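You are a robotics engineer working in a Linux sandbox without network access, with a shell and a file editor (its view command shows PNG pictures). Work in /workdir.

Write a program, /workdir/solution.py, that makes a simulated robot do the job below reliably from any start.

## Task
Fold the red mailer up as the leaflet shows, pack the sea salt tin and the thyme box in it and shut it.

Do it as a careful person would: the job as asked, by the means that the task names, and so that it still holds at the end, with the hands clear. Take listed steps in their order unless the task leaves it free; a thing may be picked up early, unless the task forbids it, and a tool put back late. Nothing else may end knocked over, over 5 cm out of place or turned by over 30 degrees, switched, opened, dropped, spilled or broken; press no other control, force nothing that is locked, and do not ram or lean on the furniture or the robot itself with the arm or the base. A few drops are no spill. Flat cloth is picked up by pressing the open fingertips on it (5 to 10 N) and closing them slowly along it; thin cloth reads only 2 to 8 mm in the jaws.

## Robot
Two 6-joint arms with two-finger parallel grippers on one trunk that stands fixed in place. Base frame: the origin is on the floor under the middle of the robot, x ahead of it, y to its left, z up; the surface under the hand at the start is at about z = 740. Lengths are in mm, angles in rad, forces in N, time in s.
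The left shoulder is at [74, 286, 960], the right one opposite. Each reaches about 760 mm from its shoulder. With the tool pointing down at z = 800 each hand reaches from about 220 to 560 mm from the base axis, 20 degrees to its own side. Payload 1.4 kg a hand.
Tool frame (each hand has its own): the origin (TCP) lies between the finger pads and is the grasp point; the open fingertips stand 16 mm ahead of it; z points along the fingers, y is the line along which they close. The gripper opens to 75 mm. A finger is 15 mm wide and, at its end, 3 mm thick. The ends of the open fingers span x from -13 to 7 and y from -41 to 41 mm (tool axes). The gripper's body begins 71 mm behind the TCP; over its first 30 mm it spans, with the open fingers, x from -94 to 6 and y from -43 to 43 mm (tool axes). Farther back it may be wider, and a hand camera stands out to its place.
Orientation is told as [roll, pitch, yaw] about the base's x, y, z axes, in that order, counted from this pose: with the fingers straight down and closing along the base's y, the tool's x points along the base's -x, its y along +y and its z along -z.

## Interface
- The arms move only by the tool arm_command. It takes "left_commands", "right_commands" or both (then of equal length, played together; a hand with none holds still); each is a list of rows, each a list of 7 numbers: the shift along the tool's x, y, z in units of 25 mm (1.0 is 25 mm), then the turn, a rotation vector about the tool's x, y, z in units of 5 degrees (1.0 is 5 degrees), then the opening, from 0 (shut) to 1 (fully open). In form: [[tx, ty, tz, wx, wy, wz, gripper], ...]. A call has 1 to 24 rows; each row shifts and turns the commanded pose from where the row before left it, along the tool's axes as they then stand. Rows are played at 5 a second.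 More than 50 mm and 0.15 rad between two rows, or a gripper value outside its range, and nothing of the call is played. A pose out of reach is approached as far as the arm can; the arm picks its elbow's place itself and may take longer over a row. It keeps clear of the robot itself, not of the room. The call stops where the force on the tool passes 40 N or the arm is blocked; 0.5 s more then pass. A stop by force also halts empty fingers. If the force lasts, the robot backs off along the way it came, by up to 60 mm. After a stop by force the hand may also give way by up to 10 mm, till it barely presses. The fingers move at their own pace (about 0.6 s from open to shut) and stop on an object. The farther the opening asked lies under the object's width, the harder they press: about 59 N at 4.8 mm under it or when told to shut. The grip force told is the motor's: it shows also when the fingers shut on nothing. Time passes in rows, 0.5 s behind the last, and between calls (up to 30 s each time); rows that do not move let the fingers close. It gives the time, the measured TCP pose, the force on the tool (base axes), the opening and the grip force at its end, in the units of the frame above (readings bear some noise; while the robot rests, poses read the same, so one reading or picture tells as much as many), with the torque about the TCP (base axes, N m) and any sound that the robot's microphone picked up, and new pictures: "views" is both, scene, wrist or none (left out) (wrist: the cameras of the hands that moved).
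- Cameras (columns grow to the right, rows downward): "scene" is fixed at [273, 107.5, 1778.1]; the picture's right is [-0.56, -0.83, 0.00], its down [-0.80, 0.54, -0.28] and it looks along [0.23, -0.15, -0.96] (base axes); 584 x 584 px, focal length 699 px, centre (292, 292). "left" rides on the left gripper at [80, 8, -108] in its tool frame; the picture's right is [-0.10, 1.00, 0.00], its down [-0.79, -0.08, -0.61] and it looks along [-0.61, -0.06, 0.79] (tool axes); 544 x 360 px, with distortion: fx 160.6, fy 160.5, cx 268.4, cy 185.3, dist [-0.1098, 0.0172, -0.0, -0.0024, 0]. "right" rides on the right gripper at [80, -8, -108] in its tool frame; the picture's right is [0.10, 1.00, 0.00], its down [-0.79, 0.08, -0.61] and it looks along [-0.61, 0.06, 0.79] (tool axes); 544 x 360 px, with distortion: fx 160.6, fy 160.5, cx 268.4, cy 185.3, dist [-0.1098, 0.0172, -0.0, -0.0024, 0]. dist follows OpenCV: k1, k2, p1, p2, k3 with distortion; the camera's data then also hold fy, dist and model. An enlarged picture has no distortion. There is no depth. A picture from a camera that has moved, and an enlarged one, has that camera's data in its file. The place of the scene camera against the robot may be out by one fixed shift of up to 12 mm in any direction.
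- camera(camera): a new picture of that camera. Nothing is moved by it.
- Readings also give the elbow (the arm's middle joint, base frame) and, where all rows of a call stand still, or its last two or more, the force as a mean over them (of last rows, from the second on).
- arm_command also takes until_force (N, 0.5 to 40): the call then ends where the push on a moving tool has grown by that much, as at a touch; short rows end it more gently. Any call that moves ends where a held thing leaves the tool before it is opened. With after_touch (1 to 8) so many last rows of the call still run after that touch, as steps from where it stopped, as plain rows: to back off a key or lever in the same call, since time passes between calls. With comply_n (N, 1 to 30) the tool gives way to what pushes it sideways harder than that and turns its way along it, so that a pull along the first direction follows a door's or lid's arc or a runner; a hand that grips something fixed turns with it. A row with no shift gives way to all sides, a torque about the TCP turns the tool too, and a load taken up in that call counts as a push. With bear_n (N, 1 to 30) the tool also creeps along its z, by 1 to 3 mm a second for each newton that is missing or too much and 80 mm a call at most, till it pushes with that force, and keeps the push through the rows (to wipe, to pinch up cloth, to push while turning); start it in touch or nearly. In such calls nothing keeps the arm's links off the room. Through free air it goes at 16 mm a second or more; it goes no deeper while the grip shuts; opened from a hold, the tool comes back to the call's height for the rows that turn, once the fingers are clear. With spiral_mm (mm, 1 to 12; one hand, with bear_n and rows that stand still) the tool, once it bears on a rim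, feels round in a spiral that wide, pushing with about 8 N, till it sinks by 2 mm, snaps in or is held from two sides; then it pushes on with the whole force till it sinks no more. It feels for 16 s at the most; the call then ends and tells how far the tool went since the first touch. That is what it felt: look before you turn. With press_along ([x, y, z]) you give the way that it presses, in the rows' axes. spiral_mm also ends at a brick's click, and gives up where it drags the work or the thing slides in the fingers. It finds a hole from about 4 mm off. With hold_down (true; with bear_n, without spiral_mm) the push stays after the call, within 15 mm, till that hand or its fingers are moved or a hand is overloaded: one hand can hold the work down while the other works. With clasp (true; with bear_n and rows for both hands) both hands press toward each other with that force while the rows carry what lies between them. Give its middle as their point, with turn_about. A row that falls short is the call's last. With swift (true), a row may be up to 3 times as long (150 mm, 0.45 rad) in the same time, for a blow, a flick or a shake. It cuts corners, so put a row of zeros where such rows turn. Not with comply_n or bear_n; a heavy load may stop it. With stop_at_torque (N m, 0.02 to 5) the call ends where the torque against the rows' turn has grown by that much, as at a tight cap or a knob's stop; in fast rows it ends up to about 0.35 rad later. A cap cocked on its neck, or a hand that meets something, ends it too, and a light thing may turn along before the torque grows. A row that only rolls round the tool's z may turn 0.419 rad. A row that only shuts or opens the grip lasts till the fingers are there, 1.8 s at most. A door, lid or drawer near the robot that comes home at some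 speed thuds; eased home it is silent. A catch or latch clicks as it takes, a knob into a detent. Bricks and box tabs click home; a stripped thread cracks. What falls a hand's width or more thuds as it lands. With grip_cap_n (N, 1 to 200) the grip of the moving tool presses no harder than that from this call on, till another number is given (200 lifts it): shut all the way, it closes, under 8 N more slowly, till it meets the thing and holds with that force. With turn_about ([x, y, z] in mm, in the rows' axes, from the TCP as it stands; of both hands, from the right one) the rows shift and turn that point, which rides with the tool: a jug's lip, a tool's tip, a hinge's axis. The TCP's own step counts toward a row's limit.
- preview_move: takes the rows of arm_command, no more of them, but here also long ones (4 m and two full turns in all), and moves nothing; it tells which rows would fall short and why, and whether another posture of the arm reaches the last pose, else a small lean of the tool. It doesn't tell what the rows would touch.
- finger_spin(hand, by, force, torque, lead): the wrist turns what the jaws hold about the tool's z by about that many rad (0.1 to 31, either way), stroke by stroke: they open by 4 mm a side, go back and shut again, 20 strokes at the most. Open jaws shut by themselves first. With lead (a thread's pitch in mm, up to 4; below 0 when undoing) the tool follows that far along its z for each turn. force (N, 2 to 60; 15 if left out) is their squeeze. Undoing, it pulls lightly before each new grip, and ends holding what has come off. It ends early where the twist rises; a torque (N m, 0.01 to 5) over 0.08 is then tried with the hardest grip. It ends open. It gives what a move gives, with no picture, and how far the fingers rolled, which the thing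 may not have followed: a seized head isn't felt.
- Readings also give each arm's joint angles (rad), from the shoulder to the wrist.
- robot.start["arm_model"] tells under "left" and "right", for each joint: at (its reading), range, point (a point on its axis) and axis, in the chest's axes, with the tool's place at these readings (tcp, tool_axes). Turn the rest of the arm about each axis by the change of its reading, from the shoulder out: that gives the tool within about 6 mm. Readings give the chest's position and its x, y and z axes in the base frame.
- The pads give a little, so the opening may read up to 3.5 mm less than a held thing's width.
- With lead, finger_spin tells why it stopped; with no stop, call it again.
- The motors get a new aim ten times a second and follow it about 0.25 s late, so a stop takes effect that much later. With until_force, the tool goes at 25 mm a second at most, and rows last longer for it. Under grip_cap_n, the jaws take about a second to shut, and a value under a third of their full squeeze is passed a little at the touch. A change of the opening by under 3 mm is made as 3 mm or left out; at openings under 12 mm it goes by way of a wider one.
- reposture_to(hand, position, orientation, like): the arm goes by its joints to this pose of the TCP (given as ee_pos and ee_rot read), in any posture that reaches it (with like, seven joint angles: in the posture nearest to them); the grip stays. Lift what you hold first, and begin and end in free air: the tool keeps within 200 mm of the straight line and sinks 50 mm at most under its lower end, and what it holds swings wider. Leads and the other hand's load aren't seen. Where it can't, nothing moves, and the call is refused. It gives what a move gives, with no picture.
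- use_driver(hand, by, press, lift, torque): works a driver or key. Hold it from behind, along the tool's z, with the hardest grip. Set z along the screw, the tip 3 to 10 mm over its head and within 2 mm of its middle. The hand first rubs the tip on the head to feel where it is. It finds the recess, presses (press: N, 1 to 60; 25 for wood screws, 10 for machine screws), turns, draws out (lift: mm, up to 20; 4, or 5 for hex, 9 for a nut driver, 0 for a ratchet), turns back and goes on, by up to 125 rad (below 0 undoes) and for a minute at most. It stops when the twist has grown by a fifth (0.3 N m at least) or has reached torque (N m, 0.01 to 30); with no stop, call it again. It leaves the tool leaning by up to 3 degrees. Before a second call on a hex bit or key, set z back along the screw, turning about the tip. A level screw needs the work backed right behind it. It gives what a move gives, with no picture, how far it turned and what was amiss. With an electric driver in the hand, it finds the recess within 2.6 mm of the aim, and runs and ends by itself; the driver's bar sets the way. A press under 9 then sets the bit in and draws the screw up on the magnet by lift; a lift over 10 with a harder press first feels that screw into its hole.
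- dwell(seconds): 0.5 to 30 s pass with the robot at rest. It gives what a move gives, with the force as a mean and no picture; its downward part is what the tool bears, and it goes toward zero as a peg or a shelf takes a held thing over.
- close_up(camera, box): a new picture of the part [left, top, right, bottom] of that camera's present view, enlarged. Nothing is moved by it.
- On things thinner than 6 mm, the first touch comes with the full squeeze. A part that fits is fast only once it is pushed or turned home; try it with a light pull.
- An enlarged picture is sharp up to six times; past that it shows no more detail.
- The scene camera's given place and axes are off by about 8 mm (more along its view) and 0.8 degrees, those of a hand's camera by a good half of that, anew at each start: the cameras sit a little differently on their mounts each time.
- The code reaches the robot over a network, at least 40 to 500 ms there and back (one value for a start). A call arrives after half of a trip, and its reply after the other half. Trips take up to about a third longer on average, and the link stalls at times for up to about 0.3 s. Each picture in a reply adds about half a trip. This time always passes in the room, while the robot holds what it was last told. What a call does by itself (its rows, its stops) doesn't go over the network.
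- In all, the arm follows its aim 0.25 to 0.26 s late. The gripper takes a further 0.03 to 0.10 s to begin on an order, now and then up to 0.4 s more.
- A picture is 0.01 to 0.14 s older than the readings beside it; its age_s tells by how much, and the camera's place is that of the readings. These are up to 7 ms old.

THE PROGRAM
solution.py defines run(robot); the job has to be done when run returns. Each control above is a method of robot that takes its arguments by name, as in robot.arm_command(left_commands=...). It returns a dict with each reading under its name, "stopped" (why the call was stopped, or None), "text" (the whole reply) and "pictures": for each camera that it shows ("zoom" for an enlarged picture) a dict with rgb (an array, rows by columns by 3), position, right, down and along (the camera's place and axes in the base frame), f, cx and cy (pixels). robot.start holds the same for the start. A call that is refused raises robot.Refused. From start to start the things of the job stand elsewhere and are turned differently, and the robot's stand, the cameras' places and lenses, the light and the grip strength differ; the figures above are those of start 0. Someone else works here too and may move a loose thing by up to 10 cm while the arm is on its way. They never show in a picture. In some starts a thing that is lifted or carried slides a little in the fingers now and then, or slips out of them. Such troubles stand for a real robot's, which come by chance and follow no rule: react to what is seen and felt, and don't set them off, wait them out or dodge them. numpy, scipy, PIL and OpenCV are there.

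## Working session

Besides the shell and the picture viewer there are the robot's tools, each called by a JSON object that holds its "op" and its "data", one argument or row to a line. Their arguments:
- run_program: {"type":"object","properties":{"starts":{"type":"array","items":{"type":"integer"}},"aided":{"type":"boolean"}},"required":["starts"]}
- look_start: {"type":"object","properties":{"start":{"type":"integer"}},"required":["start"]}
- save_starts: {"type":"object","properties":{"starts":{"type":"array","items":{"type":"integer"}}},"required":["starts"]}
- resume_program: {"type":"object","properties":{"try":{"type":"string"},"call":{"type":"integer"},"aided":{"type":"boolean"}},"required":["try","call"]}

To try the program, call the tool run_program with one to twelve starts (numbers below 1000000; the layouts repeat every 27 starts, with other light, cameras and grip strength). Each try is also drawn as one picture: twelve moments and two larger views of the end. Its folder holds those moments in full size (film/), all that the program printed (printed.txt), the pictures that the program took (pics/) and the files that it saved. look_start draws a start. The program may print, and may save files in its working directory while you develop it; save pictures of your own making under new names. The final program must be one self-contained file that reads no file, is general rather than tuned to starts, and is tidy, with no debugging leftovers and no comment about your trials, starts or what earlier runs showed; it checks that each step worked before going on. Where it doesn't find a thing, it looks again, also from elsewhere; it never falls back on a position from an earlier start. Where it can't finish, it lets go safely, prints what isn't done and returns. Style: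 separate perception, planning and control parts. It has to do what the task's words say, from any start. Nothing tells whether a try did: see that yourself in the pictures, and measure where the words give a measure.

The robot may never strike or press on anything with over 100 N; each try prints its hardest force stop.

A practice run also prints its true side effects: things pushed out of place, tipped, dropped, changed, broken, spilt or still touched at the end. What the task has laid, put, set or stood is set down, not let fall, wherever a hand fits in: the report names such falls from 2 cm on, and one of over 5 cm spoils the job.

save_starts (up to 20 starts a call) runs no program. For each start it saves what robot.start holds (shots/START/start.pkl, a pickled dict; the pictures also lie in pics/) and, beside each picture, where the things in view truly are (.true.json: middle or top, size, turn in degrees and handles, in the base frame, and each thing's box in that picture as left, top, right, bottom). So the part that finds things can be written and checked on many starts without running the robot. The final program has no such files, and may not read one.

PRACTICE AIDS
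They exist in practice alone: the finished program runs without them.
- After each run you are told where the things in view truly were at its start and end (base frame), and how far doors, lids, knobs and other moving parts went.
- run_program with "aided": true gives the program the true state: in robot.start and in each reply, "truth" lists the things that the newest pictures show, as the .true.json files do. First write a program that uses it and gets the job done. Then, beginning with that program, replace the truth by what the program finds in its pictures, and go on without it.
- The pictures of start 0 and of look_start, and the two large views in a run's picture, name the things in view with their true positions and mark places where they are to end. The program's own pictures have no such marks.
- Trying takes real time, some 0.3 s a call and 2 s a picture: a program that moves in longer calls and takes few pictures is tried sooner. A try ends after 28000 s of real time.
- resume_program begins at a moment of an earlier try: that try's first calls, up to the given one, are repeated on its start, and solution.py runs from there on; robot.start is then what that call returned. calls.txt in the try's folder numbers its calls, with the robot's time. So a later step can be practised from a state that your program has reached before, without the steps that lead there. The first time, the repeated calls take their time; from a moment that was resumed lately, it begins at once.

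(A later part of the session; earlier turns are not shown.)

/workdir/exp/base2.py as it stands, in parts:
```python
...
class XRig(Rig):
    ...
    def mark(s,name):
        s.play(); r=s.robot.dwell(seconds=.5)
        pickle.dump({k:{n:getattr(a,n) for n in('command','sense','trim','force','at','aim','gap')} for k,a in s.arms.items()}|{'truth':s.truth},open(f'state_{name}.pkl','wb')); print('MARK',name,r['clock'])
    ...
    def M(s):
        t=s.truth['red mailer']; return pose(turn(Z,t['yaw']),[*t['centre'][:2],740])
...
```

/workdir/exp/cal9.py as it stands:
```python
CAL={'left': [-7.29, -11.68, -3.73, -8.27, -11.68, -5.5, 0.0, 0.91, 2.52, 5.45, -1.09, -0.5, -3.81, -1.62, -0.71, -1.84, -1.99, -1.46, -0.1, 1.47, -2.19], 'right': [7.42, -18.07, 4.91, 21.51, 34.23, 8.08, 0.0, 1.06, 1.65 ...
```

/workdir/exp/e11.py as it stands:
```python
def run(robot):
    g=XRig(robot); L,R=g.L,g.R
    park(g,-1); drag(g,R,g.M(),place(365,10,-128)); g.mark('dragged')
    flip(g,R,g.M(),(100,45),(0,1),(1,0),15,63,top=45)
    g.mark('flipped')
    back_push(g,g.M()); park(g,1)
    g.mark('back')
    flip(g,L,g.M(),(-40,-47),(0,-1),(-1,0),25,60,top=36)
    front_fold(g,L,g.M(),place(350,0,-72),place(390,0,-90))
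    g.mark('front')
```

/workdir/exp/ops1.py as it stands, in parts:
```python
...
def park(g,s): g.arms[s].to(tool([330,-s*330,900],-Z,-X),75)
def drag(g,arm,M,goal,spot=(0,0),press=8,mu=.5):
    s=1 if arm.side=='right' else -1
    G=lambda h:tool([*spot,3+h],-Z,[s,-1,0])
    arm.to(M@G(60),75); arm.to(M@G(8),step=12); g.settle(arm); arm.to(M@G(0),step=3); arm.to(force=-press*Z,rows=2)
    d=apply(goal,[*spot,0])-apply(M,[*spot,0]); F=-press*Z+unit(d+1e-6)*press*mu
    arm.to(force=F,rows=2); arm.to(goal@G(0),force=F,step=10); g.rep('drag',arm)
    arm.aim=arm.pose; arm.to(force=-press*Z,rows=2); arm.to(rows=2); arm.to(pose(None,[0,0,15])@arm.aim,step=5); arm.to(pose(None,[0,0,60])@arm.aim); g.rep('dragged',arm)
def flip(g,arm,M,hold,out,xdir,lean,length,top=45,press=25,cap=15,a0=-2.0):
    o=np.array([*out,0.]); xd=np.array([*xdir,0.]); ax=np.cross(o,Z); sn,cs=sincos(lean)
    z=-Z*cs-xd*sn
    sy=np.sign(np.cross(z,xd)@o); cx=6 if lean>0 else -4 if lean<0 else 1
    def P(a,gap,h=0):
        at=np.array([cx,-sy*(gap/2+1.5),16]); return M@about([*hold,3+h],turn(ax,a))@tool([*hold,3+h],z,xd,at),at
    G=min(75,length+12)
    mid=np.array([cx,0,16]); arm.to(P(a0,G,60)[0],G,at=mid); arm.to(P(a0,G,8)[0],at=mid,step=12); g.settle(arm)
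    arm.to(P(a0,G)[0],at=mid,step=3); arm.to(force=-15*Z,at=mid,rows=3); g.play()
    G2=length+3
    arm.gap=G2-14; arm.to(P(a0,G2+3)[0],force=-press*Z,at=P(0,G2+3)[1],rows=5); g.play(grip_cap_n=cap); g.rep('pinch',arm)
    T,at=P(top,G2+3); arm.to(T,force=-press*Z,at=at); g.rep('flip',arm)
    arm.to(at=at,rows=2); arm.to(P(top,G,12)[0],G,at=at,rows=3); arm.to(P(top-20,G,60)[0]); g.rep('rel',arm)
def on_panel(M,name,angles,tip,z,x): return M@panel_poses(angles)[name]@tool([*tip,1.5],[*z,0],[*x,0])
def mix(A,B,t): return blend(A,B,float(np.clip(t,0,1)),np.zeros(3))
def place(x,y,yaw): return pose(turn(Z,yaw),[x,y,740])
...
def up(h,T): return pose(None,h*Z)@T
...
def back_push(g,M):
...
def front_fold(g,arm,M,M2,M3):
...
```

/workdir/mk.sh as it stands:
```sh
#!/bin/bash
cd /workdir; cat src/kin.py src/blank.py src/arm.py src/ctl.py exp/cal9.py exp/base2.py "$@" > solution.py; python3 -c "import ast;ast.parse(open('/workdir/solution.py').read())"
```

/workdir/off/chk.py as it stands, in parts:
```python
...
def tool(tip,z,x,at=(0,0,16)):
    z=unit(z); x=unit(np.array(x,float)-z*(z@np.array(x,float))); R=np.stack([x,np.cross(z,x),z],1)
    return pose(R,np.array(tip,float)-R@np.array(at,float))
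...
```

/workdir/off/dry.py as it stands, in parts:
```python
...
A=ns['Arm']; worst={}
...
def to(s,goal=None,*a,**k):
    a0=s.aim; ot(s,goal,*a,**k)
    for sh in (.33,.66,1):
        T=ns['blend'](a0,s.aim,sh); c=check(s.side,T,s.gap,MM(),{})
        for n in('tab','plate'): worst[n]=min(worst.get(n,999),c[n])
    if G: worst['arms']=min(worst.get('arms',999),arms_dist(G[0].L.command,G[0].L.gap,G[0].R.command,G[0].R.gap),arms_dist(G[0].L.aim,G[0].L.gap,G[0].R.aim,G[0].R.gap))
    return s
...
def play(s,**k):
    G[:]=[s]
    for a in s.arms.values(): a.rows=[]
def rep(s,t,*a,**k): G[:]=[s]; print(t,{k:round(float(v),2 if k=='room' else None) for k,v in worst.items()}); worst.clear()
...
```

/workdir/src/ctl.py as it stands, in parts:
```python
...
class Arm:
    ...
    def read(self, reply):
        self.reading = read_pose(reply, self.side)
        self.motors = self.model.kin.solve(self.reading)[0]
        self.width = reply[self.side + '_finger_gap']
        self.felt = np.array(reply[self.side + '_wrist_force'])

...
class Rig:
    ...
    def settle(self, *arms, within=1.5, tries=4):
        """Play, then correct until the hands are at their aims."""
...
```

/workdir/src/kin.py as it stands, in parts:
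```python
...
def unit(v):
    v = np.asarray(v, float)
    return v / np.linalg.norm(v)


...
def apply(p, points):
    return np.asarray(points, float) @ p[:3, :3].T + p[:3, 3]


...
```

```bash
cd /workdir
python3 - <<'E'
s=open('exp/ops1.py').read()
a=s.index('def drag'); b=s.index('def flip')
s=s[:a]+'''SPOTS=np.array([(u,v,3) for u in range(-180,181,20) for v in (-30,0,30)]+[(u,v,3) for u in range(-60,61,20) for v in (-85,-65,70,95,130,160,190)],float)
def drag(g,M,goal,press=11,mu=.6):
    Ms=[mix(M,goal,t) for t in np.linspace(0,1,7)]; W=np.array([apply(m,SPOTS) for m in Ms])
    cost={s:(np.linalg.norm(W[...,:2]-[370,-s*150],axis=2)**4).mean(0) for s in(-1,1)}
    apart=(W[:,:,None,1]-W[:,None,:,1]).min(0)
    i,j=np.unravel_index((cost[-1][:,None]+cost[1]+1e7*np.maximum(0,190-apart)**2).argmin(),apart.shape)
    P={-1:W[:,i],1:W[:,j]}; G=lambda s,p:tool(p,[.15,.3*s,-1],[-1,-.4*s,0]); A=g.arms
    for s in A: A[s].to(up(70,G(s,P[s][0])),0); A[s].to(up(8,G(s,P[s][0])),step=15)
    g.settle(g.L,g.R,within=2)
    for s in A: A[s].to(G(s,P[s][0]),step=4); A[s].to(force=-press*Z,rows=2)
    n=int(max(np.linalg.norm(P[s][1]-P[s][0]) for s in A)/12)+1
    for s in A:
        for k in range(1,7):
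            F=press*(mu*unit(P[s][k]-P[s][k-1]+1e-6)-Z)
            if k==1: A[s].to(force=F,rows=2)
            A[s].to(G(s,P[s][k]),force=F,rows=n)
    g.rep('drag',g.L)
    for arm in A.values(): arm.aim=arm.pose; arm.to(force=-press*Z,rows=2); arm.to(rows=2); arm.to(up(12,arm.aim),step=6); arm.to(up(70,arm.aim))
    g.rep('dragged',g.R)
'''+s[b:]
open('exp/ops1.py','w').write(s)
E
sed -i 's/park(g,-1); drag(g,R,g.M(),place(365,10,-128));/drag(g,g.M(),place(365,10,-128)); park(g,-1);/; s/,25,60,top=36)/,30,60,top=33)/' exp/e11.py;  sed -i 's/arm.to(P(top,G,12)\[0\],G/arm.to(P(top-3,G,8)[0],G/' exp/ops1.py
./mk.sh exp/ops1.py exp/e11.py; python3 off/dry.py 365 10 -128 | grep -E "ready|rel|fork|flip|148";python3 off/dry.py 419 -27 -90 | grep drag
```

```text
flip {'room': 0.77, 'tab': 57, 'plate': 51, 'arms': 233}
rel {'room': 0.78, 'tab': 57, 'plate': 51, 'arms': 233}
ready {'room': 0.24, 'tab': 13, 'plate': 22, 'arms': 265}
148 {'room': 0.92, 'tab': 88, 'plate': 99, 'arms': 53}
rel {'room': 0.4, 'tab': 13, 'plate': 20, 'arms': 70}
flip {'room': 0.25, 'tab': 48, 'plate': 126, 'arms': 271}
rel {'room': -0.05, 'tab': 48, 'plate': 132, 'arms': 260}
fork {'room': 0.17, 'tab': 35, 'plate': 23, 'arms': 361}
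rel {'room': 0.9, 'tab': 87, 'plate': 121, 'arms': 257}
drag {'room': 0.21, 'tab': 75, 'plate': 37, 'arms': 179}
dragged {'room': 0.72, 'tab': 75, 'plate': 30, 'arms': 180}
```

```bash
cd /workdir; cat > exp/e11.py <<'E'
def run(robot):
    g=XRig(robot); L,R=g.L,g.R
    drag(g,g.M(),place(365,10,-128)); park(g,-1); g.play()
    flip(g,R,g.M(),(40,-47),(0,-1),(1,0),15,60,top=45)
    flip(g,R,g.M(),(100,45),(0,1),(1,0),15,63,top=45)
    g.mark('flipped')
    back_push(g,g.M()); park(g,1)
    g.mark('back')
    front_fold(g,L,g.M(),place(350,0,-72),place(390,0,-90))
    g.mark('front')
E
./mk.sh exp/ops1.py exp/e11.py; python3 off/dry.py 365 10 -128 | grep -E "rel|flip" | head -2
```

```text
flip {'room': 0.92, 'tab': 56, 'plate': 44, 'arms': 223}
rel {'room': 0.66, 'tab': 56, 'plate': 51, 'arms': 168}
```

{"op": "run_program", "data": {
  "starts": [9],
  "aided": true
}}

```text
start 9: the program crashed; ended at 11 s after 4 calls; force stops 0; side effects: kit box right side is still touched; kit box left roll is still touched; picture: runs/023_start9/film.png
truly, at the start (base frame, mm): red mailer middle [419.0, -27.0, 741.0], turned -90.0 degrees; sea salt tin middle [388.0, 271.0, 749.0], turned 149.0 degrees; red mailer inside top [423.0, -27.0, 743.0], turned -90.0 degrees; thyme box middle [570.0, -241.0, 749.0], turned -82.0 degrees; grooved side middle [339.0, -555.0, 764.0], turned 90.0 degrees; red mailer left front ear middle [337.0, 81.0, 741.0], turned to -0.0 degrees (shut 90.0, open 0.0); grooved side middle [410.0, -555.0, 764.0], turned -90.0 degrees; red mailer left inner wall middle [419.0, 159.0, 741.0], turned to 0.0 degrees (shut 90.0, open 0.0); red mailer left wall top middle [419.0, 126.0, 741.0], turned to 0.0 degrees (shut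 90.0, open 0.0); red mailer left outer wall middle [419.0, 92.0, 741.0], turned to -0.0 degrees (shut 90.0, open 0.0); red mailer front wall middle [336.0, -27.0, 741.0], turned to 0.0 degrees (shut 90.0, open 0.0); red mailer left back ear middle [501.0, 81.0, 741.0], turned to 0.0 degrees (shut 90.0, open 0.0); carved tile middle [499.0, -540.0, 748.0], turned -96.0 degrees; carved tile middle [499.0, -620.0, 748.0], turned -86.0 degrees; red mailer back wall middle [502.0, -27.0, 741.0], turned to -0.0 degrees (shut 90.0, open 0.0); red mailer right inner wall middle [419.0, -213.0, 741.0], turned to 0.0 degrees (shut 90.0, open 0.0)
truly, at the end (base frame, mm): red mailer middle [374.0, 5.0, 742.0], turned -123.0 degrees; sea salt tin middle [388.0, 271.0, 749.0], turned 149.0 degrees; red mailer inside top [377.0, 3.0, 743.0], turned -123.0 degrees; thyme box middle [570.0, -241.0, 749.0], turned -82.0 degrees; red mailer right outer wall middle [308.0, -95.0, 741.0], turned to -0.0 degrees (shut 90.0, open 0.0); red mailer right wall top middle [290.0, -123.0, 741.0], turned to 0.2 degrees (shut 90.0, open 0.0); red mailer left wall top middle [458.0, 132.0, 741.0], turned to 0.0 degrees (shut 90.0, open 0.0); red mailer left inner wall middle [476.0, 160.0, 741.0], turned to 0.0 degrees (shut 90.0, open 0.0); red mailer left outer wall middle [439.0, 104.0, 741.0], turned to -0.0 degrees (shut 90.0, open 0.0); red mailer right inner wall middle [271.0, -151.0, 742.0], turned to 0.0 degrees (shut 90.0, open 0.0); red mailer left front ear middle [365.0, 140.0, 742.0], turned to 0.0 degrees (shut 90.0, open 0.0); red mailer right back ear middle [383.0, -130.0, 742.0], turned to 0.0 degrees (shut 90.0, open 0.0); red mailer right front ear middle [246.0, -41.0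, 742.0], turned to 0.0 degrees (shut 90.0, open 0.0); red mailer left back ear middle [501.0, 50.0, 742.0], turned to 0.0 degrees (shut 90.0, open 0.0); red mailer back wall middle [443.0, -41.0, 742.0], turned to 0.0 degrees (shut 90.0, open 0.0); red mailer right lid wing middle [457.0, -169.0, 742.0], turned to 0.0 degrees (shut 90.0, open 0.0)
truly, parts that move: red mailer left front ear turns from 90 (shut) to 0 (open) degrees: -0 at the start, -0 to -0 on the way, 0 at the end; red mailer left inner wall turns from 90 (shut) to 0 (open) degrees: 0 at the start, 0 to 0 on the way, 0 at the end; red mailer left wall top turns from 90 (shut) to 0 (open) degrees: 0 at the start, 0 to 0 on the way, 0 at the end; red mailer left outer wall turns from 90 (shut) to 0 (open) degrees: -0 at the start, -0 to -0 on the way, -0 at the end; red mailer front wall turns from 90 (shut) to 0 (open) degrees: 0 at the start, 0 to 0 on the way, 0 at the end; red mailer left back ear turns from 90 (shut) to 0 (open) degrees: 0 at the start, 0 to 0 on the way, 0 at the end; red mailer back wall turns from 90 (shut) to 0 (open) degrees: -0 at the start, -0 to -0 on the way, 0 at the end; red mailer right inner wall turns from 90 (shut) to 0 (open) degrees: 0 at the start, 0 to 0 on the way, 0 at the end
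  >> ["right hand out of reach, approached as far as the arm can: row 19 (row 19: the arm would meet the robot's body; short by 5.0 mm and 0.0 rad)"]
Traceback (most recent call last):
  File "solution.py", line 499, in run
    drag(g,g.M(),place(365,10,-128)); park(g,-1); g.play()
    ~~~~^^^^^^^^^^^^^^^^^^^^^^^^^^^^
  File "solution.py", line 444, in drag
    g.rep('drag',g.L)
    ~~~~~^^^^^^^^^^^^
  File "solution.py", line 414, in rep
    s.play()
    ~~~~~~^^
  File "solution.py", line 357, in play
    raise Blocked(reply['stopped'] or 'a pose was out of reach')
<run_path>.Blocked: a pose was out of reach
```

```bash
cd /workdir && ls
```

```text
exp
mk.sh
mont.py
off
pics
runs
shots
solution.py
src
start0
```

```bash
cd /workdir && cat src/kin.py src/blank.py src/arm.py src/ctl.py
```

```text
import cv2
import numpy as np
from scipy.spatial.transform import Rotation

# ---------------------------------------------------------------- geometry

X, Y, Z = np.eye(3)


def unit(v):
    v = np.asarray(v, float)
    return v / np.linalg.norm(v)


def rotvec(v):
    """Rotation matrix of a rotation vector."""
    x, y, z = v
    angle = np.sqrt(x * x + y * y + z * z)
    if angle < 1e-12:
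        return np.eye(3)
    k = np.array([[0, -z, y], [z, 0, -x], [-y, x, 0]]) / angle
    return np.eye(3) + np.sin(angle) * k + (1 - np.cos(angle)) * k @ k


def rotlog(rot):
    return Rotation.from_matrix(rot).as_rotvec()


def turn(axis, degrees):
    return rotvec(unit(axis) * np.radians(degrees))


def pose(rot=None, pos=(0, 0, 0)):
    out = np.eye(4)
    if rot is not None:
        out[:3, :3] = rot
    out[:3, 3] = pos
    return out


def inverse(p):
    return pose(p[:3, :3].T, -p[:3, :3].T @ p[:3, 3])


def apply(p, points):
    return np.asarray(points, float) @ p[:3, :3].T + p[:3, 3]


def about(point, rot):
    """The pose that turns space by rot about a point."""
    point = np.asarray(point, float)
    return pose(rot, point - rot @ point)


TOOL_DOWN = np.diag([-1.0, 1.0, -1.0])


def read_pose(reply, side):
    rot = Rotation.from_euler('xyz', reply[side + '_ee_rot']).as_matrix() @ TOOL_DOWN
    return pose(rot, reply[side + '_ee_pos'])


class Kinematics:
    """Forward and closed-form inverse kinematics of one arm."""

    USED = [0, 1, 3, 4, 5, 6]

    def __init__(self, model, chest):
        self.at = np.array(model['at'])[self.USED]
        self.range = np.array(model['range'])[self.USED]
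        self.points = np.array(model['point'])[self.USED] + chest
        self.axes = np.array(model['axis'])[self.USED]
        self.tool = pose(Rotation.from_matrix(np.array(model['tool_axes']).T).as_matrix(),
                         np.array(model['tcp']) + chest)
        upright = np.array([0, 0, 0, 0, np.pi / 2, 0])
        self.tool, self.points, self.axes = self.chain(upright)
        self.at = upright
        base, shoulder, elbow, pitch, yaw, roll = self.points
        self.base = np.array([base[0], base[1], shoulder[2]])
        self.offset = shoulder[0] - base[0]
        self.upper = np.linalg.norm(elbow - shoulder)
        self.fore = np.linalg.norm(pitch - elbow)
        self.crook = np.arctan2(pitch[0] - elbow[0], pitch[2] - elbow[2])
        self.link = yaw[2] - pitch[2]
        self.wrist = apply(inverse(self.tool), [roll[0], roll[1], yaw[2]])

    def chain(self, q):
        """Tool pose, and each joint's point and axis, at joint angles q."""
        total, points, axes = np.eye(4), [], []
        for point, axis, change in zip(self.points, self.axes, q - self.at):
            points.append(apply(total, point))
            axes.append(total[:3, :3] @ axis)
            total = total @ about(point, rotvec(unit(axis) * change))
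        return total @ self.tool, np.array(points), np.array(axes)

    def forward(self, q):
        return self.chain(q)[0]

    def solve(self, tool):
        """Joint angles for a tool pose, and the least room (rad) left to any limit."""
        wrist = apply(tool, self.wrist) - self.base
        heading = np.arctan2(wrist[1], wrist[0])
        radial = np.array([np.cos(heading), np.sin(heading), 0])
        across = np.array([-radial[1], radial[0], 0])
        along = tool[:3, 2]
        pitch = np.arctan2(along @ radial, along[2]) % (2 * np.pi)
        out = np.hypot(wrist[0], wrist[1]) - self.offset - self.link * np.sin(pitch)
        up = wrist[2] - self.link * np.cos(pitch)
        cosine = (out ** 2 + up ** 2 - self.upper ** 2 - self.fore ** 2) / (2 * self.upper * self.fore)
        bend = np.arccos(np.clip(cosine, -1, 1))
        q = np.zeros(6)
        q[0] = heading * np.sign(self.axes[0][2])
        q[1] = np.arctan2(out, up) - np.arctan2(self.fore * np.sin(bend), self.upper + self.fore * np.cos(bend))
        q[2] = bend - self.crook
        q[3] = pitch - q[1] - q[2]
        q[4] = np.pi / 2 - np.arcsin(np.clip(along @ across, -1, 1)) * np.sign(self.axes[4][0])
        rest = self.forward(q)[:3, :3].T @ tool[:3, :3]
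        q[5] = np.arctan2(rest[1, 0], rest[0, 0]) * np.sign(self.axes[5][2])
        room = min((q - self.range[:, 0]).min(), (self.range[:, 1] - q).min(), bend if cosine < 1 else 1 - cosine)
        return q, room


# ---------------------------------------------------------------- the mailer
# Mailer frame: origin under the middle of its floor, u to the right, v toward the lid, w up.

BOARD = 3.0

# name: (parent, point on the crease, direction of the crease, outline), all in the flat blank.
CENTRAL = {
    'floor': (None, None, None, [(88.2, -52.5), (88.2, 52.5)]),
    'front': ('floor', (0, -52.5), (-1, 0), [(0, -101.6), (6, -103.4), (9.7, -107.3), (11, -112.5),
                                            (85, -112.5), (85, -52.5)]),
    'back': ('floor', (0, 52.5), (1, 0), [(85, 52.5), (85, 113.6)]),
    'lid': ('back', (0, 113.6), (1, 0), [(77, 113.6), (77, 215.2)]),
    'tuck': ('lid', (0, 215.2), (1, 0), [(72.1, 215.2), (72.1, 247.6), (70.5, 255.5), (66.3, 262.2),
                                        (58.4, 267.6), (50.2, 269.2)]),
}
LATERAL = {
    'outer': ('floor', (88.2, 0), (0, -1), [(88.2, -52.3), (93.3, -53.7), (149.3, -53.7), (149.3, 53.7),
                                           (93.3, 53.7), (88.2, 52.3)]),
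    'top': ('outer', (149.3, 0), (0, -1), [(149.3, -49.4), (156, -49.1), (156, 49.1), (149.3, 49.4)]),
    'inner': ('top', (156, 0), (0, -1), [(156, -49.1), (214, -46.4), (214, 46.4), (156, 49.1)]),
    'front_ear': ('front', (85, 0), (0, -1), [(85, -110.6), (107.3, -109.3), (132.6, -94.9), (132.6, -59.6),
                                             (128.8, -55.8), (85, -55.8)]),
    'back_ear': ('back', (85, 0), (0, -1), [(85, 55.8), (128.8, 55.8), (132.6, 59.6), (132.6, 94.9),
                                           (107.3, 109.3), (85, 110.6)]),
    'wing': ('lid', (77, 0), (0, -1), [(77, 116.3), (85.5, 117.4), (94.3, 121), (103.3, 127.4), (110.8, 134.6),
                                      (120, 146), (128.1, 158.4), (128.1, 189.5), (77, 208)]),
}


def all_panels():
    """Both halves of the blank; the panels of the sides are named (name, -1) and (name, 1)."""
    panels = {}
    for name, (parent, point, axis, half) in CENTRAL.items():
        outline = half + [(-u, v) for u, v in half[::-1] if u]
        panels[name] = (parent, point, axis, np.array(outline, float))
    for name, (parent, point, axis, outline) in LATERAL.items():
        for s in (-1, 1):
            panels[name, s] = (parent if parent in CENTRAL else (parent, s), (s * point[0], 0), (0, s * axis[1]),
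                               np.array([(s * u, v) for u, v in outline[::s]], float))
    return panels


PANELS = all_panels()


def panel_poses(angles):
    """For each panel the pose that takes it from the flat blank to its folded place (angles in degrees)."""
    poses = {'floor': np.eye(4)}
    for name, (parent, point, axis, _) in PANELS.items():
        if parent:
            poses[name] = poses[parent] @ about((*point, BOARD / 2), turn((*axis, 0), angles.get(name, 0)))
    return poses


def cut_edges(spacing):
    """Points on the cut edges of the flat blank: their panels, places and outward normals."""
    names, points, normals = [], [], []
    outlines = [panel[3].astype(np.float32) for panel in PANELS.values()]
    for name, panel in PANELS.items():
        for a, b in zip(panel[3], np.roll(panel[3], -1, 0)):
            count = int(np.linalg.norm(b - a) / spacing)
            normal = unit([b[1] - a[1], a[0] - b[0]])
            for k in range(count):
                point = a + (b - a) * (k + 0.5) / count
                beside = [tuple(point + normal * reach) for reach in (1, 5)]
                on_tab = abs(point[0]) > 213 and 14 < abs(point[1]) < 40
                if not on_tab and all(cv2.pointPolygonTest(o, p, False) < 0 for o in outlines for p in beside):
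                    names.append(name)
                    points.append((*point, BOARD))
                    normals.append((*normal, 0))
    return names, np.array(points), np.array(normals)


# ---------------------------------------------------------------- model of an arm

TIP = np.array([0, 0, 16.0])
STROKE = 75.0
STIFFNESS = np.array([80, 80, 80, 10, 10, 10.0])            # N m per rad
FRICTION = np.array([0.6, 0.4, 0.48, 0.16, 0.16, 0.145])    # N m
FRICTION_SHARE = np.array([0.15, 0.176, 0.176, 0.06, 0.1, 0.1])
DROOP = np.array([0, 0.67, 0.2, 0, 0, 0])                   # mrad per N m of the arm's weight


class ArmModel:
    """Where hand and camera truly are, given the motors' angles: a Gaussian belief over the arm's errors."""

    OFFSET, SAG, PLAY, BASE, MOUNT = slice(0, 6), slice(6, 12), slice(12, 18), slice(18, 21), slice(21, 27)
    MEAN = [0] * 6 + [0, 1, 2, 5, 3, 0] + [-3.8, -2, -1, -1, -1.5, -1.3] + [0] * 9
    SPREAD = [25] * 6 + [0.01, 1, 1.5, 4, 4, 1] + [1] * 6 + [5] * 3 + [6] * 3 + [7] * 3

    def __init__(self, side, start):
        self.kin = Kinematics(start['arm_model'][side], np.array([0, 0, round(start['chest position'][2])]))
        self.errors = np.array(self.MEAN, float)
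        self.covariance = np.diag(np.square(self.SPREAD))

    def torques(self, q, force=(0, 0, 0), at=TIP):
        """Joint torques from the arm's weight, and those that make the tool's point push with a force."""
        tool, points, axes = self.kin.chain(q)
        masses = np.array([0, 1.4, 1.0, 0.45, 0.4, 0.7])
        centres = np.vstack([(points[:4] + points[1:5]) / 2, points[5], apply(tool, [-40, 0, -90])])
        beyond = np.triu(np.tile(masses, (6, 1)))
        moments = (beyond @ centres - beyond.sum(1)[:, None] * points) / 1000
        weight = -9.81 * (moments[:, 1] * axes[:, 0] - moments[:, 0] * axes[:, 1])
        return weight, np.cross(axes, (apply(tool, at) - points) / 1000) @ np.asarray(force, float)

    def bend(self, load, sense, errors):
        return (errors[self.OFFSET] + errors[self.SAG] * load + errors[self.PLAY] * sense) / 1000

    def true_pose(self, motors, sense, force=(0, 0, 0), at=TIP):
        weight, push = self.torques(motors, force, at)
        q = motors + self.bend(weight - push, sense, self.errors)
        return pose(None, self.errors[self.BASE]) @ self.kin.forward(q)

    def joints(self, tool):
        return self.kin.solve(pose(None, -self.errors[self.BASE]) @ tool)

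    def order(self, q, sense, force, at):
        """The motor angles to ask for, so that the links come to rest at q and push with the force."""
        weight, push = self.torques(q, force, at)
        friction = FRICTION + FRICTION_SHARE * np.abs(weight - push)
        return (q - self.bend(weight - push, sense, self.errors) - DROOP * weight / 1000
                + (push + friction * sense) / STIFFNESS)


# ---------------------------------------------------------------- control

class Blocked(Exception):
    """A move was stopped or fell short."""


def blend(a, b, share, at=TIP):
    """A pose between two others; the tool's point goes straight."""
    rot = a[:3, :3] @ rotvec(rotlog(a[:3, :3].T @ b[:3, :3]) * share)
    return pose(rot, apply(a, at) * (1 - share) + apply(b, at) * share - rot @ at)


def steps_between(a, b, length, angle):
    return int(max(np.linalg.norm(a[:3, 3] - b[:3, 3]) / length,
                   np.linalg.norm(rotlog(a[:3, :3].T @ b[:3, :3])) / angle)) + 1


class Arm:
    """Turns true poses and forces of one hand into rows, making up for the joints' friction and softness."""

    def __init__(self, side, start):
        self.side = side
        self.model = ArmModel(side, start)
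        self.rows = []
        self.sense = np.zeros(6)
        self.force, self.at = np.zeros(3), TIP
        self.gap = STROKE
        self.read(start)
        self.restart()

    def read(self, reply):
        self.reading = read_pose(reply, self.side)
        self.motors = self.model.kin.solve(self.reading)[0]
        self.width = reply[self.side + '_finger_gap']
        self.felt = np.array(reply[self.side + '_wrist_force'])

    def restart(self):
        """Go on from the measured pose, as the robot does after a stop."""
        self.command = self.reading
        self.sense, self.trim, self.force = np.zeros(6), np.zeros(6), np.zeros(3)
        self.aim = self.pose

    @property
    def pose(self):
        return self.model.true_pose(self.motors, self.sense, self.force, self.at)

    def to(self, goal=None, gap=None, force=(0, 0, 0), at=TIP, step=30.0, rows=1):
        """Queue a straight move; gap and force change evenly along it."""
        goal = self.aim if goal is None else goal
        gap = self.gap if gap is None else gap
        force, at = np.asarray(force, float), np.asarray(at, float)
        count = max(rows, steps_between(self.aim, goal, step, 0.11))
        last = self.model.joints(self.aim)[0]
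        for share in np.arange(1, count + 1) / count:
            q = self.model.joints(blend(self.aim, goal, share, at))[0]
            self.sense = np.clip(self.sense + (q - last) * 700, -1, 1)
            self.trim = self.trim * np.exp(-np.abs(q - last).max() / 0.3)
            last = q
            order = self.model.order(q, self.sense, self.force + (force - self.force) * share,
                                     self.at + (at - self.at) * share)
            self.queue(self.model.kin.forward(order + self.trim), self.gap + (gap - self.gap) * share)
        self.aim, self.gap, self.force, self.at = goal, gap, force, at
        return self

    def queue(self, command, gap):
        first = self.command
        count = steps_between(first, command, 47, 0.145)
        for k in range(1, count + 1):
            following = blend(first, command, k / count)
            change = inverse(self.command) @ following
            self.rows.append([*(change[:3, 3] / 25).tolist(), *(np.degrees(rotlog(change[:3, :3])) / 5).tolist(),
                              float(np.clip(gap / STROKE, 0, 1))])
            self.command = following

    def miss(self):
        """How far the tool's working point is from its aim."""
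        return apply(self.pose, self.at) - apply(self.aim, self.at)

    def correct(self, gain=0.8):
        """Queue a row that takes up what the joints lack of the aim."""
        q = self.model.joints(self.aim)[0]
        lack = q - self.model.joints(self.pose)[0]
        turning = (lack * self.sense < 0.7 * np.abs(lack)) & (np.abs(lack) > 0.004)
        self.sense = np.where(turning, 0.85 * np.sign(lack), self.sense)
        self.trim = self.trim + lack * np.where(turning, 0.4 * gain, gain)
        return self.to(force=self.force, at=self.at)


class Rig:
    """Both arms and the link to the robot."""

    def __init__(self, robot):
        self.robot = robot
        self.arms = {-1: Arm('left', robot.start), 1: Arm('right', robot.start)}
        self.heard = ''

    def play(self, **options):
        """Send the queued rows of both arms together."""
        busy = [arm for arm in self.arms.values() if arm.rows]
        count = max((len(arm.rows) for arm in busy), default=0)
        rows = {arm.side + '_commands': arm.rows + [[0.0] * 6 + arm.rows[-1][6:]] * (count - len(arm.rows))
                for arm in busy}
        for arm in busy:
            arm.rows = []
        for k in range(0, count, 24):
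            reply = self.robot.arm_command(**{name: part[k:k + 24] for name, part in rows.items()}, **options)
            self.take(reply)
            if reply['stopped'] or 'out of reach' in reply['text']:
                for arm in busy:
                    arm.restart()
                raise Blocked(reply['stopped'] or 'a pose was out of reach')

    def take(self, reply):
        self.heard += reply['text']
        for arm in self.arms.values():
            arm.read(reply)

    def settle(self, *arms, within=1.5, tries=4):
        """Play, then correct until the hands are at their aims."""
        self.play()
        for _ in range(tries):
            off = [arm.correct() for arm in arms if np.linalg.norm(arm.miss()) > within]
            if not off:
                break
            self.play()
```

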